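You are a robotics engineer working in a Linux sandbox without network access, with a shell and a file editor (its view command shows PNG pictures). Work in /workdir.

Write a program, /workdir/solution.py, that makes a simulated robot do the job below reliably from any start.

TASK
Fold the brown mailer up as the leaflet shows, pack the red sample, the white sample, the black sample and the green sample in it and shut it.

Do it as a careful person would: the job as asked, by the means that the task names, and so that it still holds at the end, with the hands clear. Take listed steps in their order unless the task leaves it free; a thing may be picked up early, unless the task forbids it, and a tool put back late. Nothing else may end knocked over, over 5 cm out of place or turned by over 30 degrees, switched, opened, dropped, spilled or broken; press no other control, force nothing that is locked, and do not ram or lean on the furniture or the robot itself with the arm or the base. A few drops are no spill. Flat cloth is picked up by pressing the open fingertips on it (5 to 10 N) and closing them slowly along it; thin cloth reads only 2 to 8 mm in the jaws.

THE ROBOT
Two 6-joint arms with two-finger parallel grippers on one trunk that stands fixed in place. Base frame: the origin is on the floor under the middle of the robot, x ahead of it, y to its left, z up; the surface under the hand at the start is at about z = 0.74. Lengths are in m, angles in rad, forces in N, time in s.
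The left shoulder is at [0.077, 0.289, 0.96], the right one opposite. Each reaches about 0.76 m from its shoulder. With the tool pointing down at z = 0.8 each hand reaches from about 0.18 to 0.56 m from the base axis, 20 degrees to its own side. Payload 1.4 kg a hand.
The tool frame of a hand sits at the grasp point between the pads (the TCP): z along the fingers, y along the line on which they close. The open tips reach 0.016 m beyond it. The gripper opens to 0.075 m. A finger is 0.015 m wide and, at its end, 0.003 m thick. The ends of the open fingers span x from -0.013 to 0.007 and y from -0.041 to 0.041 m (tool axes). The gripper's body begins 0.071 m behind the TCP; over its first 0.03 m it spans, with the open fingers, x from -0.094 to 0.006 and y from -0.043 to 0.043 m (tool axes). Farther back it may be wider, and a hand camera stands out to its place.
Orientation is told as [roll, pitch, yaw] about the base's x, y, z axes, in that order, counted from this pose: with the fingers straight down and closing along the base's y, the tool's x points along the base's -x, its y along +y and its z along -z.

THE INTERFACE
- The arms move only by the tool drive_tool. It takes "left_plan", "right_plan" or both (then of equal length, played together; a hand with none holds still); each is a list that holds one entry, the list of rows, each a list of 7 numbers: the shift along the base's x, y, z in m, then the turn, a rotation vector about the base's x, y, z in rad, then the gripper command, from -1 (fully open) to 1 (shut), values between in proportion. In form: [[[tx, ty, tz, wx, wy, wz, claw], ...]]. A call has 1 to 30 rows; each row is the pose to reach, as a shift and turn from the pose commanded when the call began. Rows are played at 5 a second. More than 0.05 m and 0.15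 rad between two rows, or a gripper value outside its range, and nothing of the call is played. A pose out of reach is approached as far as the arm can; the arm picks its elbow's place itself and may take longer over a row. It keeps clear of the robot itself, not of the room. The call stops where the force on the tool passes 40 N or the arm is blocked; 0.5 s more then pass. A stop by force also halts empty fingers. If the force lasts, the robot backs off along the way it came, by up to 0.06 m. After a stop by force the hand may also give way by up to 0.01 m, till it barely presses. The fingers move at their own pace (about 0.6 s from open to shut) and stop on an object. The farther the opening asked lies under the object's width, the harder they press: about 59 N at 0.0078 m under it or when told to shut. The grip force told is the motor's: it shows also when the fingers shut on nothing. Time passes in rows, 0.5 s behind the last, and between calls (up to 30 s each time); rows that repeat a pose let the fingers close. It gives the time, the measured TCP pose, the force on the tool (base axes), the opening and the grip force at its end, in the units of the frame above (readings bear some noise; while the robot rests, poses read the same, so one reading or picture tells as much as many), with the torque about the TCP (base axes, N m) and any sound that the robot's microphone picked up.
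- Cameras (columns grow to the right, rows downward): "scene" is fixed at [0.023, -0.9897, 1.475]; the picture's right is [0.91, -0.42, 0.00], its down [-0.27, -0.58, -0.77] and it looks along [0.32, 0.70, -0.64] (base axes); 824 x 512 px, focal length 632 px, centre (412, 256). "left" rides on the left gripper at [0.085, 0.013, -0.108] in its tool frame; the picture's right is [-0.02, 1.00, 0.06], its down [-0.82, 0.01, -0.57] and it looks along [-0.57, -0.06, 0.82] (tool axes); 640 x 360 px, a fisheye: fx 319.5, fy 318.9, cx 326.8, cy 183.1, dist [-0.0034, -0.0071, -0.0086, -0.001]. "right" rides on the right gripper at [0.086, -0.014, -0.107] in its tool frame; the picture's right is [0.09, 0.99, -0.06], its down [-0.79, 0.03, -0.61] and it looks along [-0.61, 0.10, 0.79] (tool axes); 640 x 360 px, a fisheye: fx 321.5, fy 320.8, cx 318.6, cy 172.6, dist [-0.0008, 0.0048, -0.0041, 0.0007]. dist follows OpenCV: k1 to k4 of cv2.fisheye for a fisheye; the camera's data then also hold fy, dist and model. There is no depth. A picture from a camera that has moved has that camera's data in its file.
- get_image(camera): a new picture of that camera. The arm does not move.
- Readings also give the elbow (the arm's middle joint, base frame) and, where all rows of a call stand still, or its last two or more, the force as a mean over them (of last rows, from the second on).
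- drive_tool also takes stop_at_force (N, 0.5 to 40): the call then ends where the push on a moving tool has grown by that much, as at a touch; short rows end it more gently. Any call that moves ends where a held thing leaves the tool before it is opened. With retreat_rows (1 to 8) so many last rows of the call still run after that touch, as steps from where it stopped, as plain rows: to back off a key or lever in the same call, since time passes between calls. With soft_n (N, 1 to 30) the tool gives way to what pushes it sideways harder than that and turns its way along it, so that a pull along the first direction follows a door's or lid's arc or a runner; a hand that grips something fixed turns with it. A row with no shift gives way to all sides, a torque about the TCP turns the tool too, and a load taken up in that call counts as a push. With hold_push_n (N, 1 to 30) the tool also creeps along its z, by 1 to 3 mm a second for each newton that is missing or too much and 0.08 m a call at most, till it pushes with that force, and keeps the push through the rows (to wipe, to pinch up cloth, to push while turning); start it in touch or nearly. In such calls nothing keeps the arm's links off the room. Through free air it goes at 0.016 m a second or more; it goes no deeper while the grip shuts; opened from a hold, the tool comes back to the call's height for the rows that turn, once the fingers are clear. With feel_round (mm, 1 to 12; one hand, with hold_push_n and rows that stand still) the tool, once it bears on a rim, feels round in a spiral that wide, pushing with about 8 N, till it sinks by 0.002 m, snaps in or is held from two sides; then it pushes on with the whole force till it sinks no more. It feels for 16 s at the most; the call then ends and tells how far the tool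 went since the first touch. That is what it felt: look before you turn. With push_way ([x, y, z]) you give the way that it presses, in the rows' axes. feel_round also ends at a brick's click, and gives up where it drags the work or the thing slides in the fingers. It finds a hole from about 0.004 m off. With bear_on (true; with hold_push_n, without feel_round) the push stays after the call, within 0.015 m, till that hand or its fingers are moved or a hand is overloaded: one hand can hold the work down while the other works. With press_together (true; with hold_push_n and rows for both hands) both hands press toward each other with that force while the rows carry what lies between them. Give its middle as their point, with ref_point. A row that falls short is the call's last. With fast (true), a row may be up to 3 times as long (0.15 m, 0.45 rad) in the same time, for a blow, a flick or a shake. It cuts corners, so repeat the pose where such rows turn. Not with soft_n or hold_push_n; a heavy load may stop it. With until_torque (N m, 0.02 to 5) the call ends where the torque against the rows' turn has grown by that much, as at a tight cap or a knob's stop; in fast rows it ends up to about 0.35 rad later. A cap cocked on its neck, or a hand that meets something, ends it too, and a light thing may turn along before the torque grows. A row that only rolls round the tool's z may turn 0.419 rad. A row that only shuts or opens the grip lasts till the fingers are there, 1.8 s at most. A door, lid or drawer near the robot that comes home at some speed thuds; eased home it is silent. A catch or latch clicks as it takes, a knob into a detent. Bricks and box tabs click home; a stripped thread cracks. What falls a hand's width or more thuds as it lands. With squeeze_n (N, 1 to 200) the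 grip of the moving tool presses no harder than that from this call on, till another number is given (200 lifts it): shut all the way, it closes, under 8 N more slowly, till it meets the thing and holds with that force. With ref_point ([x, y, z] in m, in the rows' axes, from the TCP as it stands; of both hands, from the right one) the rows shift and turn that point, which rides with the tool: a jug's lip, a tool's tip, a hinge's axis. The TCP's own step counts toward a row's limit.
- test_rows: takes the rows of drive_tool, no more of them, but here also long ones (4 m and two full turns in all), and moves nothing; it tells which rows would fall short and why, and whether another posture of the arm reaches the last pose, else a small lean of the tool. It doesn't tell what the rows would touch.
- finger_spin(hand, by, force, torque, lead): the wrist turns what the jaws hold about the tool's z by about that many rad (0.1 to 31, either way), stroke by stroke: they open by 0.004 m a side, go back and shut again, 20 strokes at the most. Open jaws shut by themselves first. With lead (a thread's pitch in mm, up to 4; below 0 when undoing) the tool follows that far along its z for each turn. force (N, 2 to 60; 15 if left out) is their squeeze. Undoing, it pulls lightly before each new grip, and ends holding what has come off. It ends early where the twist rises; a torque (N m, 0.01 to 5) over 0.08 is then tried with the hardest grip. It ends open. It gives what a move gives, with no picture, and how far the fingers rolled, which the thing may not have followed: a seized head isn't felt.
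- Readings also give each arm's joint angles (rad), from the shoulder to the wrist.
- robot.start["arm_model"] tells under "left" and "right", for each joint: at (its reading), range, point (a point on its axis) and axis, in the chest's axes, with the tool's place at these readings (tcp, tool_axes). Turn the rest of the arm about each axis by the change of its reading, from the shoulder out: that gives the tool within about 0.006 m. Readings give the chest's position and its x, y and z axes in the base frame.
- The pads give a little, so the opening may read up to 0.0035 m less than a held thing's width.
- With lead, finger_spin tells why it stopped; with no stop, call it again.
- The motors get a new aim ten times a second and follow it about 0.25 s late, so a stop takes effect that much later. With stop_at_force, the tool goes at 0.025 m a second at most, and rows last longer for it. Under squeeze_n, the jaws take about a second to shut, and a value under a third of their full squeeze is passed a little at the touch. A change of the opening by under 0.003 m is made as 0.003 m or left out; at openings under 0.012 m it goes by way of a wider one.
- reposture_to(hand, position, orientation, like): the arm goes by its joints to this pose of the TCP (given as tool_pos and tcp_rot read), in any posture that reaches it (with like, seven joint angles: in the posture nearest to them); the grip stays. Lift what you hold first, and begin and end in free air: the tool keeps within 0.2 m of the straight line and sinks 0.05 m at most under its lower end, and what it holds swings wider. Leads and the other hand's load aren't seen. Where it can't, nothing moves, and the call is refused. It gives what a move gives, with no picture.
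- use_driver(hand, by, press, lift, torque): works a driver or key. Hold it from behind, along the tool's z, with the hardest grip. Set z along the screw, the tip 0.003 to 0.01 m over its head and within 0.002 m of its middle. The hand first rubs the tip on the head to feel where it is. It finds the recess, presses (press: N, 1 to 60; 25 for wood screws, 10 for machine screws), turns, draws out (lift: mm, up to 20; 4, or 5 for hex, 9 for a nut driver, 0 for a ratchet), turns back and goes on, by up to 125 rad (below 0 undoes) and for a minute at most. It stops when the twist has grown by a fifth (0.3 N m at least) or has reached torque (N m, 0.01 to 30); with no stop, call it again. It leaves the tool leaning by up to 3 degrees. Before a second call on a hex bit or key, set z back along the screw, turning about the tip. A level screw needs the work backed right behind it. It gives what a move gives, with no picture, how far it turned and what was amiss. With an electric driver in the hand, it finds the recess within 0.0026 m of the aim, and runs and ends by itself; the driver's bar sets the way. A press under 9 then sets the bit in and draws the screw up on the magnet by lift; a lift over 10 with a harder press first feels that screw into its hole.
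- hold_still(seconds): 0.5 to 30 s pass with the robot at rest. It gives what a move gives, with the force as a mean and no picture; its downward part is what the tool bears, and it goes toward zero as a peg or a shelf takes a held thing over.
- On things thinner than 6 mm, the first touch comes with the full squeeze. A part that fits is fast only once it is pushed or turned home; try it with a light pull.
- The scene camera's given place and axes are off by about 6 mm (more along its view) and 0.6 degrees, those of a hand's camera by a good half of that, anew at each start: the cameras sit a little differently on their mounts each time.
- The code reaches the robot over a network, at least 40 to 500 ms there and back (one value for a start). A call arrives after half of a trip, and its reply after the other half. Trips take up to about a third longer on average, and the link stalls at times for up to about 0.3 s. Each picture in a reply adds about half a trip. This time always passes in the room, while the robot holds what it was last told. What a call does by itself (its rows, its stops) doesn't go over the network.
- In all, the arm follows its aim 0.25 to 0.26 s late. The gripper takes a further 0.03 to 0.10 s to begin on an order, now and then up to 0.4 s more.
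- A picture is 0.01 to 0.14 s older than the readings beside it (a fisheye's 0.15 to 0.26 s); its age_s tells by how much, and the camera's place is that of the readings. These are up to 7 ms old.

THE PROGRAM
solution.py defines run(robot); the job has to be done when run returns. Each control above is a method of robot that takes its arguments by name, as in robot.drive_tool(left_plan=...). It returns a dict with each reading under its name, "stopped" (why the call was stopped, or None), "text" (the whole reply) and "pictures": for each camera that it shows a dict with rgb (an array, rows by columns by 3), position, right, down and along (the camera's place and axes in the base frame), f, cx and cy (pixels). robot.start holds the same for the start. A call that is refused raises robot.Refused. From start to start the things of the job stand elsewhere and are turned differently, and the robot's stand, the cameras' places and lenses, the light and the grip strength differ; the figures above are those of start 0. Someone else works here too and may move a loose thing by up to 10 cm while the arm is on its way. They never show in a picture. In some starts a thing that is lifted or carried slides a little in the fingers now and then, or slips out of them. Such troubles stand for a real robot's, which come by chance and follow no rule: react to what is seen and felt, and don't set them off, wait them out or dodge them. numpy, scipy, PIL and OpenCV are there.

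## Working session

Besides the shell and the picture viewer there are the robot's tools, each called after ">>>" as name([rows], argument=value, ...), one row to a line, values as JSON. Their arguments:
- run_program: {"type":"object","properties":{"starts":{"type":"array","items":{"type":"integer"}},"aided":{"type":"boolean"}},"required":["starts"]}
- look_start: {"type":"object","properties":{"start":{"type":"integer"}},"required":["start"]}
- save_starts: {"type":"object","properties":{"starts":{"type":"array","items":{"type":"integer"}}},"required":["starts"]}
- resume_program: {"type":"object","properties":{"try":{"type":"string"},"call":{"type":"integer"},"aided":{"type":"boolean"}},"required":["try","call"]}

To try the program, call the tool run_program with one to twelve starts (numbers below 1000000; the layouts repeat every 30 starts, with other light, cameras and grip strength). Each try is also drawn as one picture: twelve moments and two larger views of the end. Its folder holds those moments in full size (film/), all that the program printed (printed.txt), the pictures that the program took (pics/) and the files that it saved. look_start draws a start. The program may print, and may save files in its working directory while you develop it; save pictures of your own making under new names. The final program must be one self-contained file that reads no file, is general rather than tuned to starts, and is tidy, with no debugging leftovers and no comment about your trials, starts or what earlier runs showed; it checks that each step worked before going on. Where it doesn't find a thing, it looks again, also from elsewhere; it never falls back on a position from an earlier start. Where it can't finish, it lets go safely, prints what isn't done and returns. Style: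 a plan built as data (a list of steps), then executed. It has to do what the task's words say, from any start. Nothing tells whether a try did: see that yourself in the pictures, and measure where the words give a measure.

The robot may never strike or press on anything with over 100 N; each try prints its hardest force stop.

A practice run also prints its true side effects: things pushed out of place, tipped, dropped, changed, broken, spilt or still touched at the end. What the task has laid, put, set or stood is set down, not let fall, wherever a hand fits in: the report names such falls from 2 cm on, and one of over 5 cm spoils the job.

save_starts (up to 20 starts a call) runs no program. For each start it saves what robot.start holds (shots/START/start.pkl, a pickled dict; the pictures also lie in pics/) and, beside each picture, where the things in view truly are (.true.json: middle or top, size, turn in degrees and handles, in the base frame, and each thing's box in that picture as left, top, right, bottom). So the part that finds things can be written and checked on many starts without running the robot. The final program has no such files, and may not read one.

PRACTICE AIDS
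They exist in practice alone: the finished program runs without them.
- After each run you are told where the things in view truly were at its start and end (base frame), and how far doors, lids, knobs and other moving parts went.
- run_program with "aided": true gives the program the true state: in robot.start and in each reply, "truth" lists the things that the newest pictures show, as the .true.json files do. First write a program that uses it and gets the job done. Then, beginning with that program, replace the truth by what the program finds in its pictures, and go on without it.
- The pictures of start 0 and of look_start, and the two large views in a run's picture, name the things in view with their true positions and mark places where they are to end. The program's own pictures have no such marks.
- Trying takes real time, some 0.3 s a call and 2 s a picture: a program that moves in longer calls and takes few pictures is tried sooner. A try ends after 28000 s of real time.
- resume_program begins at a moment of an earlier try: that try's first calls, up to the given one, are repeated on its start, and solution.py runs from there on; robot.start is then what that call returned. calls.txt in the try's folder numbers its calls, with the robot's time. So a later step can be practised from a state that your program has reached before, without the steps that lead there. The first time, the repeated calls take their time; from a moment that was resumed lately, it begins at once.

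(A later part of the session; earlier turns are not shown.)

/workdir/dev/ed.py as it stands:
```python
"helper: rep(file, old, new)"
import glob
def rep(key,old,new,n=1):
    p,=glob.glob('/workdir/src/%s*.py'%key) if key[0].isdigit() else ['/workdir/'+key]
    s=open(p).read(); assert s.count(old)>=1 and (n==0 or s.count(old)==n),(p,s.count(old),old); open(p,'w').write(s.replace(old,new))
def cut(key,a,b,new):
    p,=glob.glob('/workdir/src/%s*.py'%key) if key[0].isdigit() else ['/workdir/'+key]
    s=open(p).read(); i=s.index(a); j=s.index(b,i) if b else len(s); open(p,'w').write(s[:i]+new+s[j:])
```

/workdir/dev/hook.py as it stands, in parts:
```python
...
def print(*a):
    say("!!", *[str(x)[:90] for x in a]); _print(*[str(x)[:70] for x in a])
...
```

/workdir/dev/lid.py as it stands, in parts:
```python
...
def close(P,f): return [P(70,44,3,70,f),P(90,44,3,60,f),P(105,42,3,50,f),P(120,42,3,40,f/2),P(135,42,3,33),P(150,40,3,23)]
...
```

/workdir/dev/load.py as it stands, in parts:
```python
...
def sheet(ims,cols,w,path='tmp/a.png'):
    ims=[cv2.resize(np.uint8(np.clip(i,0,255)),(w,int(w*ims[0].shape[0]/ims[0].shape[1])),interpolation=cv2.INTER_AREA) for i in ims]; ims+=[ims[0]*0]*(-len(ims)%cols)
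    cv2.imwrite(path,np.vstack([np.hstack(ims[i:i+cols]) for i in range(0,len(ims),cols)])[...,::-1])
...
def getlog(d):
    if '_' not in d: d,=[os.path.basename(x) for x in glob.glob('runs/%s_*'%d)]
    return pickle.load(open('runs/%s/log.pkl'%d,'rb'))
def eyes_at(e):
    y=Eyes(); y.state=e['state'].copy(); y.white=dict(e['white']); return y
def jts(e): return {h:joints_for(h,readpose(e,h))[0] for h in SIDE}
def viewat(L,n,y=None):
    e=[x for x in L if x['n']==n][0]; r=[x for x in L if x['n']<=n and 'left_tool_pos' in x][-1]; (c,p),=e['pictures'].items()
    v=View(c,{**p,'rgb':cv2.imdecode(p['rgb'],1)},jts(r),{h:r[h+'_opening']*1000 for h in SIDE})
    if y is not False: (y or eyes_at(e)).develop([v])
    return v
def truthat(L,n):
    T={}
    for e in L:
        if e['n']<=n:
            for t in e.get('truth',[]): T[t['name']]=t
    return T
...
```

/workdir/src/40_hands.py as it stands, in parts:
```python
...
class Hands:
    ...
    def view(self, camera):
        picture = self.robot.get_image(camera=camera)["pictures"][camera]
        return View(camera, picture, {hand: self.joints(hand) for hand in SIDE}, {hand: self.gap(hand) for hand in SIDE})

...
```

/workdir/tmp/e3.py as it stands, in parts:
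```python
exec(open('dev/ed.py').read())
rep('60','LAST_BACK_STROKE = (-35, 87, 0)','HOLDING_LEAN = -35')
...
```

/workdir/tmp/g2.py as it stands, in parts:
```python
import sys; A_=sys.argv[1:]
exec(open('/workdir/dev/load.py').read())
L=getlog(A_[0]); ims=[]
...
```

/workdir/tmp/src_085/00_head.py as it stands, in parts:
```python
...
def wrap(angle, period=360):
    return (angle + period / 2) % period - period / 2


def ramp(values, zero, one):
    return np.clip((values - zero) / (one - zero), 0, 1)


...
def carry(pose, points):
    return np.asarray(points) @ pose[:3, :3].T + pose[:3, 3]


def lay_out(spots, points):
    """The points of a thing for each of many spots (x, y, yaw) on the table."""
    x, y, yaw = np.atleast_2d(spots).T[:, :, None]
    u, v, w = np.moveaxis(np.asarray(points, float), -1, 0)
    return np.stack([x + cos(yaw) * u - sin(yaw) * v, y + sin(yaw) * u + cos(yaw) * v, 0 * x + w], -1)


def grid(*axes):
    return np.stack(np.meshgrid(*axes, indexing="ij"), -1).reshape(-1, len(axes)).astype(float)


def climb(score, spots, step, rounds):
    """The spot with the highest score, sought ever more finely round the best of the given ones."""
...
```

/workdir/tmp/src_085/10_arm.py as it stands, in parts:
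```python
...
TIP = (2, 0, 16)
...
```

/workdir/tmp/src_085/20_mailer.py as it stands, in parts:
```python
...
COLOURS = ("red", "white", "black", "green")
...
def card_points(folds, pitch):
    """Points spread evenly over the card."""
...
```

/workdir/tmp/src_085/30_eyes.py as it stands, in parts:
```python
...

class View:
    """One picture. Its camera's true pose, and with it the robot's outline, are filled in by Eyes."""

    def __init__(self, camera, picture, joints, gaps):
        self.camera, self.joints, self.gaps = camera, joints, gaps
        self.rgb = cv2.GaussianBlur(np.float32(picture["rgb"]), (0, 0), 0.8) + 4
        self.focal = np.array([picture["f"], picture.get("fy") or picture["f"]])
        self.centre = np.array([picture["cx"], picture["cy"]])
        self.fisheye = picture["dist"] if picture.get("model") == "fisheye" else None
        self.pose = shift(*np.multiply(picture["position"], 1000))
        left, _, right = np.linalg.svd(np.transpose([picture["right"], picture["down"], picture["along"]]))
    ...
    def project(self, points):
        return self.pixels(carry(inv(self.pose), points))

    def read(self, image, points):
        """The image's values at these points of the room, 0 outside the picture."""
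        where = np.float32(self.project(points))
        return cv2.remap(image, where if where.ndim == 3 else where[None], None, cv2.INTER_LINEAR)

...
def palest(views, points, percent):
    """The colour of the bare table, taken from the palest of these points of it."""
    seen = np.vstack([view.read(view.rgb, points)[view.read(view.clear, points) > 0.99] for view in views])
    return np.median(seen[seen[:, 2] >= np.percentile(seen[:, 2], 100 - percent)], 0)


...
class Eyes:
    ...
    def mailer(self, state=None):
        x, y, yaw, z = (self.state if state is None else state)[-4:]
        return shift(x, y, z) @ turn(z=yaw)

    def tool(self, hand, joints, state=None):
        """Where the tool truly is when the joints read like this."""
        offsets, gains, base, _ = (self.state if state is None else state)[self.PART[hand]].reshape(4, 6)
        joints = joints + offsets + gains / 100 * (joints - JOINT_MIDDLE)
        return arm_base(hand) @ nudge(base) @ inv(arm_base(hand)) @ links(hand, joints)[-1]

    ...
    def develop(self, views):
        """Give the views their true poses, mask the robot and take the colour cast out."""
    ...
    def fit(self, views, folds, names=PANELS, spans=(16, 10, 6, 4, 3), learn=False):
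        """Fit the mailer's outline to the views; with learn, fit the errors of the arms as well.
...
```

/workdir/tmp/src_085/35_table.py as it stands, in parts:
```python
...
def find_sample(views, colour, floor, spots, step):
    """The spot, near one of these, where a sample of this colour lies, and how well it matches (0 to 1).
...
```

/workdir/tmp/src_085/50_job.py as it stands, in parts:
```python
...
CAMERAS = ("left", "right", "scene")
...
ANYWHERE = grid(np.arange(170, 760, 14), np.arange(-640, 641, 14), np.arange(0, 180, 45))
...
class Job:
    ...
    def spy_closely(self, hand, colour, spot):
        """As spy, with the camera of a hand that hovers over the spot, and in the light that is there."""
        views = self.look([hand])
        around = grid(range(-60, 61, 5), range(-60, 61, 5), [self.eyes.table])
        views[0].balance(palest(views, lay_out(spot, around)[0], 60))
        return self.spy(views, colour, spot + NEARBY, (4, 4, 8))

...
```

View /workdir/tmp/a.png

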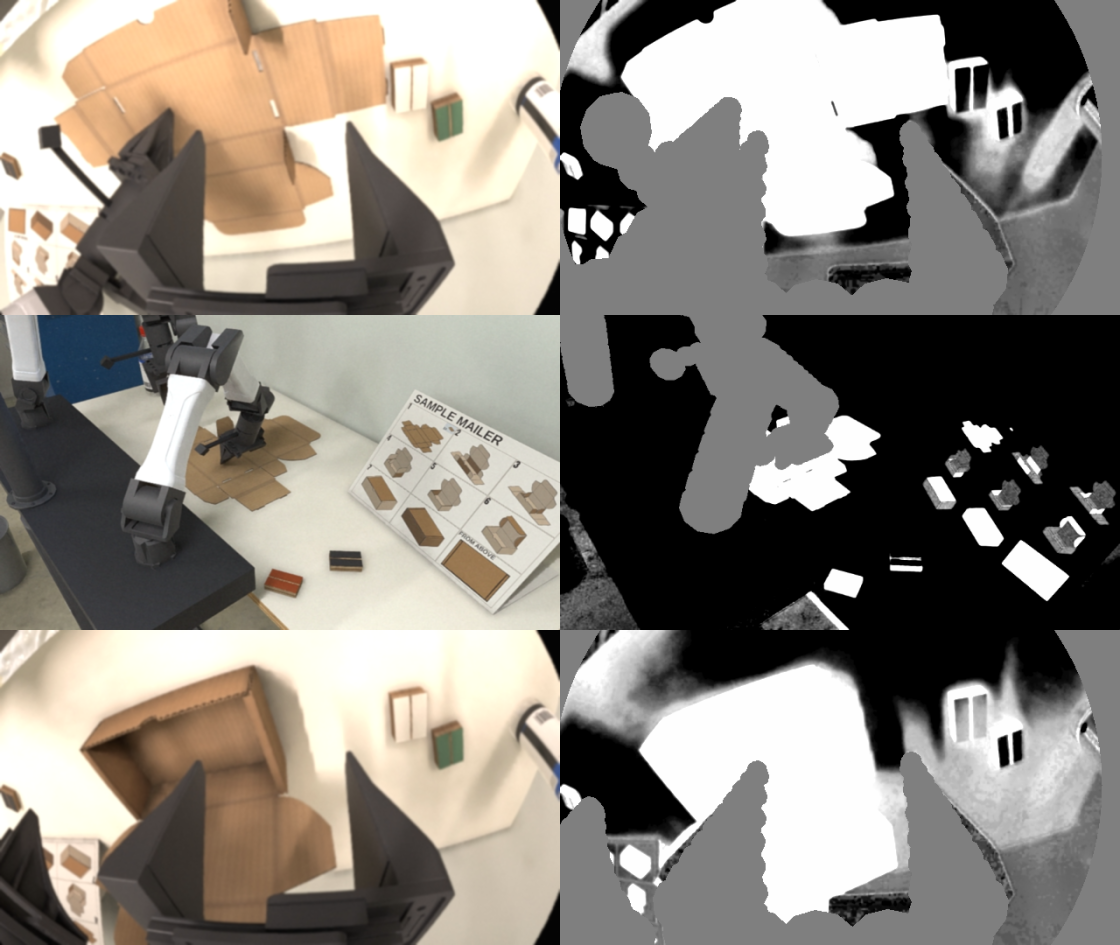

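```bash
cd /workdir && cat src/35_table.py; grep -n "spy\|brown\|\.card\b\|\.tint" src/55_carry.py src/70_lid.py
```

```text
# ---------------------------------------------------------------- things on the table


def paint(view, colour):
    """How much each pixel looks like the top of this sample, from 0 to 1."""
    light, warmth, green = np.moveaxis(view.tint, -1, 0)
    grey = ramp(warmth, 0.25, 0.1) * ramp(abs(green), 0.12, 0.07)
    dark = ramp(light - cv2.blur(cv2.dilate(light, np.ones((45, 45))), (25, 25)), -0.3, -0.55)
    like = {"red": ramp(warmth - 2 * green, 0.45, 0.7) * ramp(green - 0.1 * ramp(warmth, 0.75, 1.2), -0.02, -0.06),
            "green": ramp(green, 0.07, 0.14),
            "black": grey * np.maximum(dark * ramp(light, -0.25, -0.5), ramp(light, -0.7, -1)),
            "white": grey * (1 - dark) * ramp(light, -1, -0.7)}[colour]
    return like * view.clear


def sample_rim(floor):
    """Points round the foot of a sample, the way outward at each, and the way to its top."""
    rim, along, corner = (part[::2] for part in trace(SAMPLE[:2] / 2 * [(1, 1), (1, -1), (-1, -1), (-1, 1)]))
    return rim[corner > 3] + (0, 0, floor), np.cross((0, 0, 1), along[corner > 3]), SAMPLE * (0, 0, 1)


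def find_sample(views, colour, floor, spots, step):
    """The spot, near one of these, where a sample of this colour lies, and how well it matches (0 to 1).

    A sample has a painted top with a groove along it, and brown sides.
    """
    rim, outward, up = sample_rim(floor)
    top = np.vstack([rim - 1.5 * outward, grid((-20, 0, 20), (-11, 11), [floor])]) + up
    shape = (top[abs(top[:, 1]) > 3], grid(np.linspace(-29, 29, 8), [0], [floor]) + up,
             rim + 0.2 * up, rim + 0.85 * up, rim + 2 * outward + up, rim + 4 * outward)
    looks = []
    for view in views:
        like = paint(view, colour)
        line = np.log(view.rgb[..., 0 if colour == "green" else 1]) * (-1 if colour == "white" else 1)
        line = cv2.morphologyEx(line, cv2.MORPH_TOPHAT, np.ones((9, 9)))
        ridge = line / (cv2.dilate(line, np.ones((5, 5))) + 1e-6) if len(views) == 1 else 1.5
        line = ramp(line, 0.03, 0.1) * ridge * view.clear
        line = np.maximum(line, 0.5 * ramp(cv2.GaussianBlur(line, (0, 0), 3), 0.05, 0.3))
        looks.append((view, like, line, view.brown * (1 - like),
                      view.clear - (view.brown if colour == "white" else like)))

    def score(some):
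        face, groove, low, high, beyond, before = (lay_out(some, points) for points in shape)
        normals = lay_out(some * (0, 0, 1), outward)
        total, seen = np.full((5, len(some)), 0.01), np.full((5, len(some)), 0.05)
        for view, like, line, side, unlike in looks:
            rays = view.pose[:3, 3] - high
            distance = norm(rays, axis=-1)
            shown = ramp((rays * normals).sum(-1) / distance, 0.08, 0.4)
            clear = view.read(view.clear, high)
            sides = (view.read(side, low) + view.read(side, high)) / 2
            parts = ((view.read(like, face), clear), (view.read(unlike, beyond), clear),
                     (sides * shown + 0.015 * clear, clear * (shown + 0.025)),
                     (view.read(view.brown, before) * shown, clear * shown),
                     (view.read(line, groove), view.read(view.clear, groove)))
            sharpness = (view.focal[0] / distance[:, 0]) ** 2
            total += sharpness * [found.mean(1) for found, _ in parts]
            seen += sharpness * [could.mean(1) for _, could in parts]
        face, beyond, sides, before, groove = np.minimum(total / seen, 1)
        return face * (0.1 + 0.9 * beyond) * (0.2 + 0.8 * sides) * (1 - 0.7 * before) * (0.15 + 0.85 * groove)

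    return climb(score, spots, step, 7)


def mean_seen(views, images, points):
    """The mean of the views' images over each set of points; a point that no view shows counts as 0."""
    return (sum(view.read(image, points) for view, image in zip(views, images))
            / (0.1 + sum(view.read(view.clear, points) for view in views))).mean(1)


def find_upturned(views, floor, spots, step):
    """As find_sample, for a sample that shows its underside: it is brown all over."""
    rim, outward, up = sample_rim(floor)
    inside = np.vstack([rim - 1.5 * outward, rim - 1.5 * outward + up, rim * (0.5, 0.5, 1) + up])
    likes = [view.brown * ramp(abs(view.tint[..., 2]), 0.13, 0.07) for view in views]

    def score(some):
        body, low, high = (lay_out(some, points) for points in (inside, rim + 3 * outward, rim + 3 * outward + up))
        bounded = sum(np.maximum(view.read(view.clear - view.brown, low), view.read(view.clear - view.brown, high))
                      for view in views)
        shown = sum(np.maximum(view.read(view.clear, low), view.read(view.clear, high)) for view in views)
        return mean_seen(views, likes, body) ** 2 * (bounded / (0.1 + shown)).mean(1)

    return climb(score, spots, step, 7)


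def find_packed(views, colour, floor, spots):
    """As find_sample, for a sample on the brown floor of the box: only its paint tells it."""
    top = grid(np.linspace(-28, 28, 8), (-18, -12, -6, 6, 12, 18), [floor + SAMPLE[2]])
    likes = [paint(view, colour) for view in views]
    return climb(lambda some: mean_seen(views, likes, lay_out(some, top)), spots, (5, 5, 12), 4)


class Table:
    """A map of the table top: how far each place is from its near edge and from anything in the way."""
    CELL, X, Y = 5, np.arange(60, 1000, 5), np.arange(-800, 801, 5)

    def __init__(self, views, mailer, samples):
        """The mailer and the samples, which can be moved, do not count as being in the way."""
        height = mailer[2, 3] - CARD / 2
        cells = grid(self.X, self.Y, [height]).reshape(len(self.X), len(self.Y), 3)
        x, y = cells[..., 0], cells[..., 1]
        boxes = lay_out(samples, grid((-0.5, 0.5), (-0.5, 0.5), (0, 1)) * (SAMPLE + (10, 10, 2)) + (0, 0, height))
        bare, seen = 0.05, 0.05
        for view in views:
            light, warmth, green = np.moveaxis(cv2.GaussianBlur(view.tint, (0, 0), 1), -1, 0)
            plain = (np.hypot(*np.gradient(light)) < 0.022) & (abs(warmth) < 0.24) & (abs(green) < 0.08) & (light > -0.9)
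            shown = cv2.erode(view.clear, np.ones((25, 25)))
            for corners in view.project(boxes):
                cv2.fillConvexPoly(shown, cv2.convexHull(np.int32(corners)), 0)
            rays = view.pose[:3, 3] - cells
            weight = view.read(cv2.erode(shown, np.ones((5, 5))), cells) * view.focal[0] * rays[..., 2] / (rays ** 2).sum(-1)
            bare, seen = bare + weight * view.read(np.float32(plain), cells), seen + weight
        loose = np.vstack([carry(mailer, card_points({}, 8)), *sample_points(samples)])
        away = cKDTree(loose[:, :2]).query(cells[..., :2], distance_upper_bound=50)[0]
        bare, covered = bare / seen, away < 26

        def edges(slope):
            """On lines of this slope: how sharply the bare top ends, and where, toward the robot and toward the wall."""
            use = ~covered & (abs(y) < 500)
            line = np.int32(np.clip((x - slope * y - self.X[0])[use] / self.CELL, 0, len(self.X) - 1))
            level = (np.bincount(line, bare[use], len(self.X)) + 1) / (np.bincount(line, None, len(self.X)) + 1)
            wide = ndimage.uniform_filter1d(level, 9)
            near = (np.roll(wide, -7) ** 4 - level) * (self.X < 380)
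            far = (np.roll(wide, 7) - level) * (self.X > self.X[near.argmax()] + 530)
            return near.max() + far.max(), slope, self.X[near.argmax()], self.X[far.argmax()]

        _, self.slope, self.near, far = max(map(edges, np.arange(-0.2, 0.2, 0.005)))
        depth = x - self.slope * y
        fringe = (depth < self.near + 25) | ((x < 250) & (abs(y) < 420))  # the edge, and the robot's own shadow
        blobs = ndimage.label((ndimage.uniform_filter(bare, 2) < 0.5) & ~covered & ~fringe)[0]
        free = ((blobs == 0) | (np.bincount(blobs.ravel())[blobs] < 30)) & (depth < far)
        patches = ndimage.label(ndimage.distance_transform_edt(free & (depth > self.near)) > 5)[0]
        top = patches == np.bincount(patches[(away < 8) & (patches > 0)]).argmax()
        free &= (ndimage.distance_transform_edt(~top) <= 6) | fringe
        self.distances = ndimage.distance_transform_edt(free) * self.CELL

    def room(self, points):
        where = (np.moveaxis(points[..., :2] - (self.X[0], self.Y[0]), -1, 0)) / self.CELL
        return ndimage.map_coordinates(self.distances, where, order=1, mode="nearest")

    def inset(self, points):
        return points[..., 0] - self.slope * points[..., 1] - self.near


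def sample_points(spots, height=0):
    return lay_out(spots, grid(np.linspace(-0.5, 0.5, 7), np.linspace(-0.5, 0.5, 5), [0]) * SAMPLE + (0, 0, height))


src/55_carry.py:82:    job.spy_closely(grip.hand, colour, before)
src/55_carry.py:114:    seen = job.spy_closely(grip.hand, colour, target + (0, 0, wrap(grip.twist, 90)))
src/55_carry.py:164:        job.packed[colour] = slot  # brown on brown it can't be seen, but the fingers have felt it all the way
```

```bash
cd /workdir && sed -n 55,176p src/55_carry.py; grep -h "spy" runs/08[345]*/out.txt | cut -c1-100 | head -50
```

```text
        for target in targets if room > margin else ():
            if (room_for([on_sample(job, target, grip)]) > margin + 8 and room_for(way_to(job, target, grip)) > margin
                    and room_for(skim(job, spot, target, grip)) > margin):
                return grip, target
    raise Trouble(f"no way to take the {colour} sample")


def way_to(job, spot, grip):
    """From the hand's home to where it hovers over a spot and sees it, coming down only at the end."""
    hover = on_sample(job, spot, grip._replace(ahead=grip.ahead - max(grip.lean, 0) / 2), HOVER)
    home = placed(np.eye(4), HOME, SIDE[grip.hand])
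    return [home, *job.hands.swing(grip.hand, hover._replace(pose=shift(-10, 0, 45) @ hover.pose), home), hover]


def skim(job, start, end, grip):
    """The way of a held sample from one spot to another, level and low over the table."""
    start, end = (on_sample(job, spot, grip, 28, 0) for spot in (start, end))
    return [goal._replace(pose=shift(z=end.pose[2, 3] - goal.pose[2, 3]) @ goal.pose)
            for goal in [start] + job.hands.swing(grip.hand, end, start)]


def take(job, colour, grip):
    """Go to the sample, look at it closely and grip it. Returns the spot where it lies."""
    before = job.samples[colour]
    way = way_to(job, before, grip)
    job.visit(HOME, np.eye(4))
    job.hands.move({grip.hand: way}, 200, 0.2)
    job.spy_closely(grip.hand, colour, before)
    if colour not in job.samples or any(abs(job.samples[colour] - before) > 15):
        job.hands.move({grip.hand: way[::-1]}, 200)
        raise Trouble(f"the {colour} sample is not where it was seen")
    spot = job.samples.pop(colour)
    job.hands.move({grip.hand: [on_sample(job, spot, grip, rise) for rise in (30, 18, 9, 3, 0)]}, wait=0.2)
    job.hands.move({grip.hand: [on_sample(job, spot, grip, gap=0)]}, wait=0.8, squeeze=SQUEEZE)
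    still_held(job, colour, grip)
    return spot


def still_held(job, colour, grip):
    width = SAMPLE[0 if grip.twist % 180 == 90 else 1]
    need(abs(job.hands.gap(grip.hand) - width) < 6, f"the {colour} sample is not in the fingers")


def put(job, spot, grip, height, gap, way_out):
    """Set the held sample down, open to the gap, rise and go on along the way out."""
    at = partial(on_sample, job, spot, grip)
    job.hands.move({grip.hand: [at(height + 8, 0), at(height + 3, 0), at(height, 0, 1.5)]}, 80, 0.2)
    job.hands.move({grip.hand: [at(height, gap)] * 4 + [at(height + 20, gap), at(height + 35, gap)]}, 80)
    job.hands.move({grip.hand: way_out}, squeeze=FULL_SQUEEZE)


def move_sample(job, colour, *choices):
    """Carry a sample to a spot that can be reached, from the first list of spots that has one."""
    grip, target = plan_carry(job, colour, choices)
    spot = take(job, colour, grip)
    job.hands.move({grip.hand: skim(job, spot, target, grip)})
    still_held(job, colour, grip)
    way = way_to(job, target, grip)[::-1]
    put(job, target, grip, 0, WIDEST, way[:1] * 2)
    seen = job.spy_closely(grip.hand, colour, target + (0, 0, wrap(grip.twist, 90)))
    job.hands.move({grip.hand: way}, 200)
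    need(seen, f"the {colour} sample is not where it was put")


def in_room(spot, x, y, yaw):
    """A spot given in the frame of another spot, in the room."""
    return np.r_[lay_out(spot, [(x, y, 0)])[0, 0, :2], spot[2] + yaw]


def lay_ready(job, colour, side):
    """Bring the sample to lie square beside the box, by way of a slanting spot if the wrist needs that."""
    doorsteps = np.array([in_room(job.eyes.spot, x, side * y, yaw) for x, y in DOORSTEPS for yaw in (90, 270)])

    def lies_at(spot, reach):
        off = job.samples[colour] - spot
        return norm(off[:2]) < reach and abs(wrap(off[2], 180)) < 12

    for _ in range(4):
        if any(lies_at(spot, 15) for spot in doorsteps):
            return
        slanting = [spot + (0, side * out, yaw) for out in (30, 80) for yaw in (45, 135, 90) for spot in doorsteps]
        move_sample(job, colour, doorsteps, [spot for spot in slanting if not lies_at(spot, 80)])
    raise Trouble(f"the {colour} sample does not lie ready")


def pack(job, colour):
    """Take the sample by its ends and set it into a free corner of the box."""
    berth_box(job, 2)
    take_stock(job)
    hand = job.nearer_hand(job.samples[colour])
    lay_ready(job, colour, SIDE[hand])
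    job.inspect()
    need(at_berth(job, 3), "the box has been pushed aside")
    in_box = partial(in_room, job.eyes.spot)
    taken = np.array([(0, 0, 0), *job.packed.values()])

    def worth(slot):
        return min(norm((taken - in_box(*slot[:2], 0))[:, :2], axis=1).min(), 42), slot[1] * SIDE[hand]

    x, y, lean, ahead = max(SLOTS, key=worth)
    slot, grip = in_box(x, y, 90), Grip(hand, -90, lean, ahead)
    job.samples[colour][2] = slot[2] + wrap(job.samples[colour][2] - slot[2], 180)
    spot = take(job, colour, grip)
    for *stations, speed in (((spot, 25), (in_box(x - 15, SIDE[hand] * 200, 90), 82), 150),
                             ((in_box(x - 10, y, 90), 82), (slot, 45), 120)):
        job.hands.move({hand: [on_sample(job, place, grip, rise, 0) for place, rise in stations]}, speed)
        still_held(job, colour, grip)
    put(job, slot, grip, CARD, 69, [on_sample(job, in_box(x - 15, y, 90), grip, 110, 69)])
    if job.upturned[colour]:
        job.packed[colour] = slot  # brown on brown it can't be seen, but the fingers have felt it all the way


def is_packed(job, colour):
    views = job.inspect()
    spots = np.array([in_room(job.eyes.spot, *spot) for spot in grid(range(-42, 43, 12), range(-72, 73, 12), range(0, 180, 30))])
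    spot, match = find_packed(views[:2], colour, job.eyes.table + CARD, spots)
    if match > 0.3:
        job.packed[colour] = spot
        job.samples.pop(colour, None)
    return colour in job.packed


   spy green False None true [299. 467. -53. 739.]
   spy white True [ 400.4 -332.5  164.3] true [ 396. -330.  -15.  739.]
   spy red False None true [548. 393.  22. 754.]
   spy red True [548.8 397.1  21.5] true [551. 401.  22. 754.]
   spy white True [ 377.8 -208.6   88.3] true [ 382. -206.   88.  754.]
   spy green True [ 386.7 -375.7   23.2] true [ 384. -380. -158.  739.]
   spy red True [475.  287.1 -10.7] true [475. 283. 169. 739.]
   spy red True [490.7 317.  -10. ] true [491. 313. 170. 739.]
   spy white True [262.3 283.9  90.4] true [264. 280.  90. 739.]
   spy red True [384.4 220.4  90.1] true [388. 217. -90. 739.]
   spy black True [ 372.4 -204.3  267.4] true [ 369. -202.  -93.  739.]
   spy green True [ 374.3 -209.3  267.8] true [ 372. -213.   87.  739.]
   spy red True [490.6 348.9  17.9] true [ 494.  345. -162.  749.]
   spy black True [ 367.6 -417.8   86.7] true [ 369. -414.   87.  749.]
   spy white True [ 274.4 -351.4  136.5] true [ 278. -354.  -44.  749.]
   spy white True [ 351.5 -176.9   73.9] true [ 346. -196. -107.  749.]
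   spy white True [ 343.7 -199.9   73.6] true [ 346. -196. -107.  749.]
   spy red True [ 231.9 -421.   119.4] true [ 235. -424.  -61.  740.]
   spy red True [ 376.5 -218.9   90.4] true [ 385. -218.  -91.  740.]
   spy white True [369.6 237.2  92.1] true [374. 237. -87. 740.]
   spy white True [388.7 232.9  87. ] true [389. 228. -92. 745.]
   spy black True [ 366.5 -203.8   87.5] true [ 371. -203.  -92.  745.]
   spy green True [506.3 330.9  60.6] true [ 508.  327. -120.  748.]
   spy red True [356.3 293.8 139.8] true [360. 290. -40. 748.]
   spy red True [278.4 298.   99.8] true [281. 294. -81. 748.]
   spy red True [278.2 297.8 100.2] true [281. 294. -81. 748.]
   spy red True [387.3 227.4  88.4] true [393. 225.  88. 748.]
   spy white True [ 449.6 -332.5  100.8] true [ 448. -325.  101.  748.]
   spy white True [ 360.7 -201.2  265.3] true [ 360. -212.  -95.  748.]
   spy green True [508.7 332.1  61.4] true [ 508.  327. -120.  748.]
   spy white True [ 239.2 -285.8   16.7] true [ 260. -280.   17.  748.]
   spy white True [ 377.3 -182.3  267.5] true [ 378. -199.  -93.  748.]
   spy white True [ 423.8 -596.6  117.7] true [372. 326.  93. 744.]
   spy white False None true [372. 326.  93. 744.]
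   spy white True [409.4 205.9  85.8] true [412. 217.  86. 744.]
   spy white True [ 281.7 -211.1   88.4] true [ 257. -210.  -96.  746.]
   spy white True [ 397.5 -390.4   32.4] true [ 403. -384. -145.  757.]
   spy green True [ 312.7 -137.7  118.2] true [ 314. -136.  113.  754.]
   spy white True [ 404.  -209.6  268.4] true [ 382. -213.   88.  739.]
   spy white True [ 404.3 -213.9  268. ] true [ 382. -213.   88.  739.]
   spy white True [ 420.1 -181.   -25.3] true [ 402. -172.  -16.  739.]
   spy red False None true [ 347. -185.  -90.  739.]
   spy green True [343.5 159.7  93.3] true [342. 195.  91. 821.]
   spy green True [345.7 158.3  92.7] true [342. 195.  91. 821.]
   spy white False None true [ 422.  150. -126.  740.]
   spy white True [ 172.2 -526.9  100.6] true [ 422.  150. -126.  740.]
```

```bash
cd /workdir && nproc; ls runs | cut -d_ -f1 | uniq -c | awk '$1>3' | tr '\n' ' '; cat > tmp/s1.py <<'EOF'
exec(open('/workdir/dev/load.py').read())
out=[]
for d in sorted(glob.glob('runs/0[6-8]*')):
    try: L=getlog(d[5:])
    except Exception: continue
    for i,e in enumerate(L):
        if e['call']=='get_image' and L[i-1].get('where') in('take','put') and 'state' in e and L[i-1]['call']=='drive_tool':
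            c,=e['pictures']
            if c=='scene': continue
            y=eyes_at(e); tip=carry(y.tool(c,jts(L[i-1])[c]),TIP); T=[t for t in e['truth'] if 'sample' in t['name']]
            if not T: continue
            t=min(T,key=lambda t:norm(np.multiply(t['centre'][:2],1e3)-tip[:2])); p=np.multiply(t['centre'],1e3)
            if norm(p[:2]-tip[:2])<60 and p[2]<y.table+14: out.append((d[5:],e['n'],t['name'].split()[0],np.r_[p[:2],t['yaw']],t.get('tilt',0),[L[i-1]|{'pictures':{}},e]))
pickle.dump(out,open('tmp/close.pkl','wb')); print(len(out),sum(o[2]=='white' for o in out),len({o[0].split('_')[1] for o in out}))
EOF
python tmp/s1.py; cat > tmp/s2.py <<'EOF'
import sys; A_=sys.argv[1:]
import os; os.environ['OMP_NUM_THREADS']='1'
exec(open('/workdir/dev/load.py').read())
cv2.setNumThreads(1)
C=[c for c in pickle.load(open('tmp/close.pkl','rb')) if (c[2] in A_ or 'all' in A_) and c[4]<20]
def one(i):
    d,n,col,t,tl,L=C[i]; j=Job.__new__(Job); j.eyes=y=eyes_at(L[1]); v=viewat(L,n,y); j.look=lambda *a:[v]; j.samples={}; j.upturned={}; j.table=None; j.folds=L[1]['folds']
    M=[]; f0=globals().get('_f0') or find_sample; globals()['_f0']=f0
    globals()['find_sample']=lambda *a:(M.append(f0(*a)),M[-1])[1]
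    j.spy_closely(v.camera,col,t+np.random.RandomState(i).uniform(-7,7,3)); s,m=M[-1]; e=s-t; e[2]=wrap(e[2],180)
    im=v.rgb.copy()
    for sp,cl in ((t,(0,255,0)),(s,(255,0,0))):
        for u in v.project(lay_out(sp,grid((-31,31),(-21,21),[y.table+18]))[0]): cv2.circle(im,tuple(np.int32(u).tolist()),2,cl,-1)
    c=np.int32(np.clip(v.project(np.r_[t[:2],y.table+9]),(110,90),(530,270))); im=im[c[1]-90:c[1]+90,c[0]-110:c[0]+110].copy(); cv2.putText(im,'%d'%i,(3,14),0,.5,(0,0,255),1)
    return e,m,im
from multiprocessing import Pool
R=Pool().map(one,range(len(C))); E=np.array([r[0] for r in R]); M=np.array([r[1] for r in R]); D=norm(E[:,:2],axis=1)
print(len(C),'err pct',np.percentile(D,[50,80,90,95,99]),'yaw',np.percentile(abs(E[:,2]),[50,90,99]),'match',np.percentile(M*100,[0,2,10,50]))
B=[i for i in np.argsort(-D) if D[i]>7 or abs(E[i,2])>6 or M[i]<.3]
print(len(B),'; '.join('%d %s:%d %.0f/%.0f m%.2f'%(i,C[i][0].replace('_start','_'),C[i][1],D[i],E[i,2],M[i]) for i in B[:24]))
if B: sheet([R[i][2] for i in B[:20]],5,240)
EOF
python tmp/s2.py white
```

```text
2
     12 049       8 059      10 064       8 070      12 071      11 074      10 084      12 085 688 168 48
168 err pct [ 2.2  3.7  4.9  7.  22.3] yaw [0.4 0.9 1.3] match [22.3 38.4 43.2 59.6]
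9 86 084_34:55 26/1 m0.39; 25 064_6:42 23/0 m0.22; 120 084_59:289 22/1 m0.32; 150 085_50:260 22/-0 m0.41; 18 064_12:231 13/1 m0.37; 123 085_30:216 10/0 m0.41; 19 064_12:239 9/0 m0.38; 125 085_30:236 8/1 m0.40; 136 085_43:252 7/-1 m0.55
```

View /workdir/tmp/a.png

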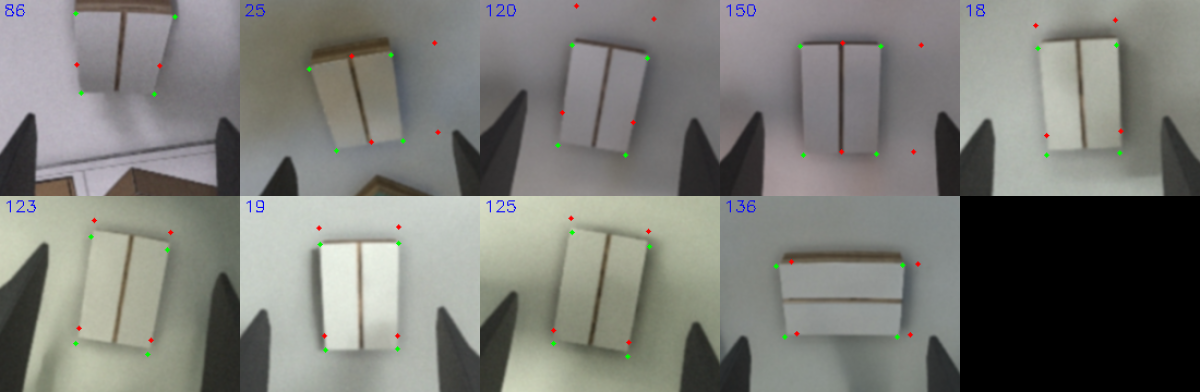

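```bash
cd /workdir && sed -n '/^def climb/,/^$/p' src/00_head.py; cat > tmp/s3.py <<'EOF'
import sys; A_=sys.argv[1:]
import os; os.environ['OMP_NUM_THREADS']='1'
exec(open('/workdir/dev/load.py').read())
cv2.setNumThreads(1)
D={}
for d in sorted(glob.glob('runs/0[6-9]*')+glob.glob('runs/1*')):
    if os.path.exists(d+'/out.txt') and 'find the mailer and the' in open(d+'/out.txt').read(): D[d.split('start')[1]]=d[5:]
only=[a for a in A_ if a.isdigit()]; cols=[a for a in A_ if a in COLOURS] or COLOURS
def one(d):
    L=getlog(d); N=[e['n'] for e in L if e['call']=='get_image'][:13]; e=[x for x in L if x['n']>N[-1]][0]; y=eyes_at(e); y.white={}; V=[viewat(L,n,False) for n in N]; y.develop(V); y.fit(V,{},spans=(5,3)); T=truthat(L,N[-1]); o=[]
    for c in cols:
        t=T[c+' sample']; t=np.r_[np.multiply(t['centre'][:2],1e3),t['yaw']]; s,m=find_sample(V,c,y.table,ANYWHERE,(6,6,18))
        s2,m2=find_sample(V,c,y.table,ANYWHERE[norm(ANYWHERE[:,:2]-t[:2],axis=1)>70],(6,6,18)) if 'neg' in A_ else (0,0)
        o.append((c,norm(s[:2]-t[:2]),abs(wrap(s[2]-t[2],180)),m,m2))
    return o
from multiprocessing import Pool
K=[v for k,v in D.items() if not only or k in only]; R=Pool().map(one,K)
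for i,c in enumerate(cols):
    X=np.array([r[i][1:] for r in R]); print(c,len(X),'err',np.percentile(X[:,0],[50,90]),'match',np.percentile(X[:,2]*100,[0,5,20,50]),'false',np.percentile(X[:,3]*100,[50,90,100]),'|',' '.join('%s:%.0f/%.0f/m%.2f'%(k.split('start')[1],*x[:3]) for k,x in zip(K,X) if x[0]>8 or x[1]>8 or x[2]<.3))
EOF
time python tmp/s3.py white neg
```

```text
def climb(score, spots, step, rounds):
    """The spot with the highest score, sought ever more finely round the best of the given ones."""
    around = grid(*[(-1, 0, 1)] * 3) * step
    for finer in 0.6 ** np.arange(rounds + 1):
        scores = np.concatenate([score(part) for part in np.array_split(spots, 1 + len(spots) // 2000)])
        best = spots[np.argsort(-scores)[:max(3, int(24 * finer))]]
        spots = (best[:, None] + around * finer).reshape(-1, 3)
    return best[0], scores.max()

white 52 err [ 1.4 18.6] match [26.2 28.6 48.4 54.4] false [23.8 30.8 34.8] | 19:32/5/m0.27 13:920/25/m0.34 26:24/1/m0.27 43:924/26/m0.30 44:26/6/m0.32 64:20/8/m0.35 83:1/1/m0.26
real	1m52.588s
user	3m24.186s
sys	0m3.221s
```

```bash
cd /workdir && python - <<'EOF'
exec(open('dev/ed.py').read())
rep('30','''    return np.median(seen[seen[:, 2] >= np.percentile(seen[:, 2], 100 - percent)], 0)
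''','''    white = np.median(seen[seen[:, 2] >= np.percentile(seen[:, 2], 100 - percent)], 0)
    shaded = seen[(seen.max(1) < GLARE) & (seen[:, 2] > 0.7 * white[2])]
    if white.max() > GLARE and len(shaded) > 20:
        return np.median(shaded / shaded[:, 2:], 0) * white[2]
    return white
''')
rep('30','''

class View:''','''
GLARE = 252


class View:''')
s=open('tmp/s3.py').read()
s=s.replace("        o.append(","        if 'true' in A_: s3,m3=find_sample(V,c,y.table,t[None],(3,3,5)); print(d,c,'found %.2f'%m,s,'true %.2f'%m3,s3-t,np.int32(list(y.white.values())).tolist())\n        o.append(")
open('tmp/s3.py','w').write(s)
EOF
python tmp/s3.py white true 19 13 26 43 44 64 83
```

```text
071_start13 white found 0.34 [ 419.9 -592.3  117.8] true 0.58 [2.8 2.4 0.2] [[181, 170, 153], [168, 158, 144], [171, 162, 145]]
075_start26 white found 0.27 [568.6 295.  138.2] true 0.11 [6.9 3.4 0.4] [[140, 145, 148], [149, 160, 156], [161, 148, 159]]
085_start44 white found 0.32 [ 282.5 -211.8   90.1] true 0.50 [ 1.5  0.7 -0.7] [[162, 157, 157], [171, 164, 145], [148, 155, 135]]
085_start83 white found 0.58 [423.5 148.9  55.2] true 0.59 [ 1.7 -1.1  1.1] [[317, 291, 258], [207, 194, 183], [218, 214, 201]]
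070_start19 white found 0.27 [609.3 116.1 134.1] true 0.47 [-0.1 -1.9  0.5] [[189, 180, 163], [183, 194, 169], [205, 201, 185]]
085_start43 white found 0.30 [ 424.2 -596.8  118.6] true 0.52 [1.4 4.1 2.2] [[162, 170, 164], [182, 168, 165], [164, 149, 147]]
085_start64 white found 0.35 [ 420.1 -180.9  -23.6] true 0.58 [-0.6 -1.6 -2. ] [[227, 220, 211], [215, 217, 212], [210, 210, 201]]
white 7 err [ 25.5 921.4] match [26.9 26.9 27.6 32.2] false [0. 0. 0.] | 19:32/5/m0.27 13:920/25/m0.34 26:24/1/m0.27 43:924/26/m0.30 44:26/6/m0.32 64:20/8/m0.35
```

```bash
cd /workdir && python - <<'EOF'
exec(open('dev/ed.py').read())
rep('00','max(3, int(24 * finer))','max(3, int(24 * finer), len(spots) // 50)')
rep('35','''rim + 2 * outward + up, rim + 4 * outward)
''','''rim + 2 * outward + up, rim + 4 * outward, rim + up)
''')
rep('35','''        looks.append((view, like, line, view.brown''','''        slope = np.hypot(*np.gradient(cv2.GaussianBlur(np.log(view.rgb[..., 2]), (0, 0), 1.2)))
        looks.append((view, like, line, ramp(slope, 0.006, 0.025) * view.clear, view.brown''')
rep('35','beyond, before = (lay_out','beyond, before, border = (lay_out')
rep('35','np.full((5, len(some)), 0.01), np.full((5, len(some)), 0.05)','np.full((6, len(some)), 0.01), np.full((6, len(some)), 0.05)')
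rep('35','for view, like, line, side, unlike','for view, like, line, edge, side, unlike')
rep('35','view.read(view.clear, groove)))','view.read(view.clear, groove)), (view.read(edge, border), clear))')
cut('35','        face, beyond, sides, before, groove = np','    return climb(score, spots, step, 7)\n\n\ndef mean_seen','''        face, beyond, sides, before, groove, border = np.minimum(total / seen, 1)
        return (face * (0.1 + 0.9 * beyond) * (0.2 + 0.8 * sides) * (1 - 0.7 * before) * (0.15 + 0.85 * groove)
                * (0.1 + 0.9 * border))

''')
EOF
python tmp/s2.py white; time python tmp/s3.py white neg
```

```text
168 err pct [2.1 3.4 4.2 4.8 6.3] yaw [0.4 0.9 1.3] match [17.6 35.8 40.1 52.8]
2 86 084_34:55 8/-1 m0.36; 25 064_6:42 3/-0 m0.18
white 52 err [1.4 2.8] match [18.  40.5 46.1 50.6] false [16.5 19.6 22.7] | 26:24/1/m0.18
real	3m23.736s
user	6m12.028s
sys	0m4.006s
```

```bash
cd /workdir && python tmp/s2.py red black green; cp tmp/a.png tmp/b.png; cat > tmp/s4.py <<'EOF'
import sys; A_=sys.argv[1:]
exec(open('/workdir/dev/load.py').read())
L=getlog(A_[0]); N=[e['n'] for e in L if e['call']=='get_image'][:13]; e=[x for x in L if x['n']>N[-1]][0]; y=eyes_at(e); V=[viewat(L,n,y) for n in N]; t=truthat(L,N[-1])[A_[1]+' sample']; p=np.multiply(t['centre'],1e3); print(t); ims=[]
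for v in V:
    c=np.int32(v.project(p))
    if 40<c[0]<v.rgb.shape[1]-40 and 30<c[1]<v.rgb.shape[0]-30 and v.clear[c[1],c[0]]: ims.append(v.rgb[c[1]-30:c[1]+30,c[0]-40:c[0]+40])
sheet(ims,6,160)
EOF
python tmp/s4.py 075_start26 white; grep -m3 spy runs/075_start26/out.txt; (timeout 1500 python tmp/s3.py red black green neg > tmp/s3.out 2>&1 &)
```

```text
518 err pct [2.4 3.7 4.4 5.  6.9] yaw [0.4 1.  1.5] match [16.6 28.9 39.1 63.1]
15 84 064_6:185 45/5 m0.17; 42 064_11:178 32/-0 m0.60; 352 084_53:236 9/0 m0.28; 493 085_63:193 8/0 m0.53; 186 070_4:220 5/-0 m0.29; 215 071_8:24 5/0 m0.29; 177 070_25:220 4/-0 m0.29; 401 085_30:275 3/-0 m0.24; 441 085_44:284 3/1 m0.28; 112 070_19:234 3/1 m0.25; 62 064_12:285 3/-0 m0.18; 100 070_16:286 3/-0 m0.27; 470 085_50:223 2/0 m0.28; 442 085_44:292 1/1 m0.29; 376 084_58:221 0/-0 m0.21
{'name': 'white sample', 'centre': [0.592, 0.298, 0.745], 'size': [0.062, 0.042, 0.018], 'yaw': -43.0, 'tilt': 0, 'foot_top_z': [0.736, 0.754]}
```

View /workdir/tmp/a.png

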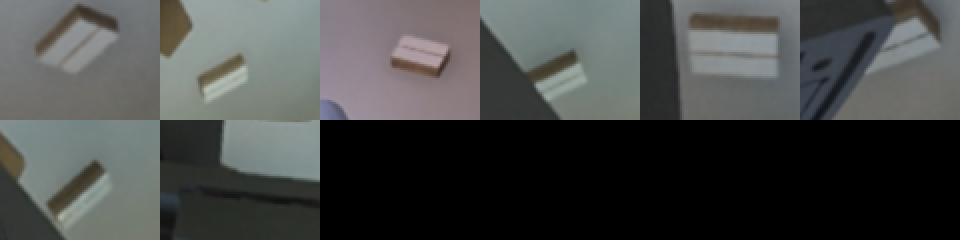

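```bash
cd /workdir && cat > tmp/s5.py <<'EOF'
exec(open('/workdir/dev/load.py').read())
D={}
for d in sorted(glob.glob('runs/0[6-9]*')):
    if os.path.exists(d+'/out.txt') and 'find the mailer and the' in open(d+'/out.txt').read(): D[d.split('start')[1]]=d[5:]
R=[]
for k,d in D.items():
    L=getlog(d); N=[e['n'] for e in L if e['call']=='get_image'][:13]; e=[x for x in L if x['n']>N[-1]][0]; y=eyes_at(e); y.white={}; V=[viewat(L,n,False) for n in N]; y.develop(V); T=truthat(L,N[-1])
    P=grid(np.arange(270,650,8),np.arange(-400,400,8),[y.table]); C=carry(y.mailer(),card_points({},8)); S=np.array([np.multiply(T[c+' sample']['centre'],1e3) for c in COLOURS])
    dC=cKDTree(C).query(P)[0]; Q=P[(dC>15)&(cKDTree(S).query(P)[0]>70)]; C=C[cKDTree(C).query_ball_point(C,17,return_length=True)>=13]
    for cam in CAMERAS:
        g=lambda X:np.vstack([v.read(v.tint,X)[v.read(cv2.erode(v.clear,np.ones((15,15))),X)>.99] for v in V if v.camera==cam])
        a,b=g(C),g(Q); b=b[b[:,0]>-.6]
        if len(a)>30: R.append((int(k),CAMERAS.index(cam),*np.percentile(a[:,1],[5,50])*100,*np.percentile(b[:,1],[5,50,95])*100))
R=np.array(R); print(np.percentile(R[:,2:],[0,3,10,50,90,97,100],axis=0)); print(R[R[:,-1].argsort()[-8:]]); print(R[R[:,2].argsort()[:6]])
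EOF
python tmp/s5.py; cat tmp/s3.out
```

```text
[[-25.   25.8 -20.6 -18.7   0.3]
 [  0.7  29.4 -12.7  -1.8   1.3]
 [ 23.1  30.8  -9.5  -1.1   2. ]
 [ 32.4  36.7  -2.7   0.1   4.5]
 [ 38.4  42.8  -1.    1.5  17.8]
 [ 40.2  44.4  -0.7   4.5  30.3]
 [ 43.   47.5  -0.2   9.1  67.3]]
[[ 11.    0.   33.6  47.4 -12.1   2.4  24. ]
 [ 26.    0.   -1.3  30.7 -10.2   0.5  28.6]
 [ 26.    1.    1.8  31.9  -9.6   0.8  29.2]
 [ 36.    2.   27.9  34.9  -2.1   0.7  32.3]
 [ 59.    2.   30.8  36.5  -5.5   0.3  47.6]
 [ 29.    2.   37.4  40.4  -1.6  -0.   51.3]
 [ 53.    2.   29.6  36.6 -10.2   1.7  59.5]
 [  6.    2.   20.8  30.8  -4.1   9.1  67.3]]
[[ 45.    2.  -25.   35.4  -6.4   5.   11.1]
 [  7.    2.  -12.2  34.9  -2.1   1.5   6.9]
 [ 26.    2.   -1.9  44.6  -6.4   1.1  13.2]
 [ 51.    2.   -1.8  35.8 -15.2  -1.3  19.3]
 [ 26.    0.   -1.3  30.7 -10.2   0.5  28.6]
 [ 26.    1.    1.8  31.9  -9.6   0.8  29.2]]
```

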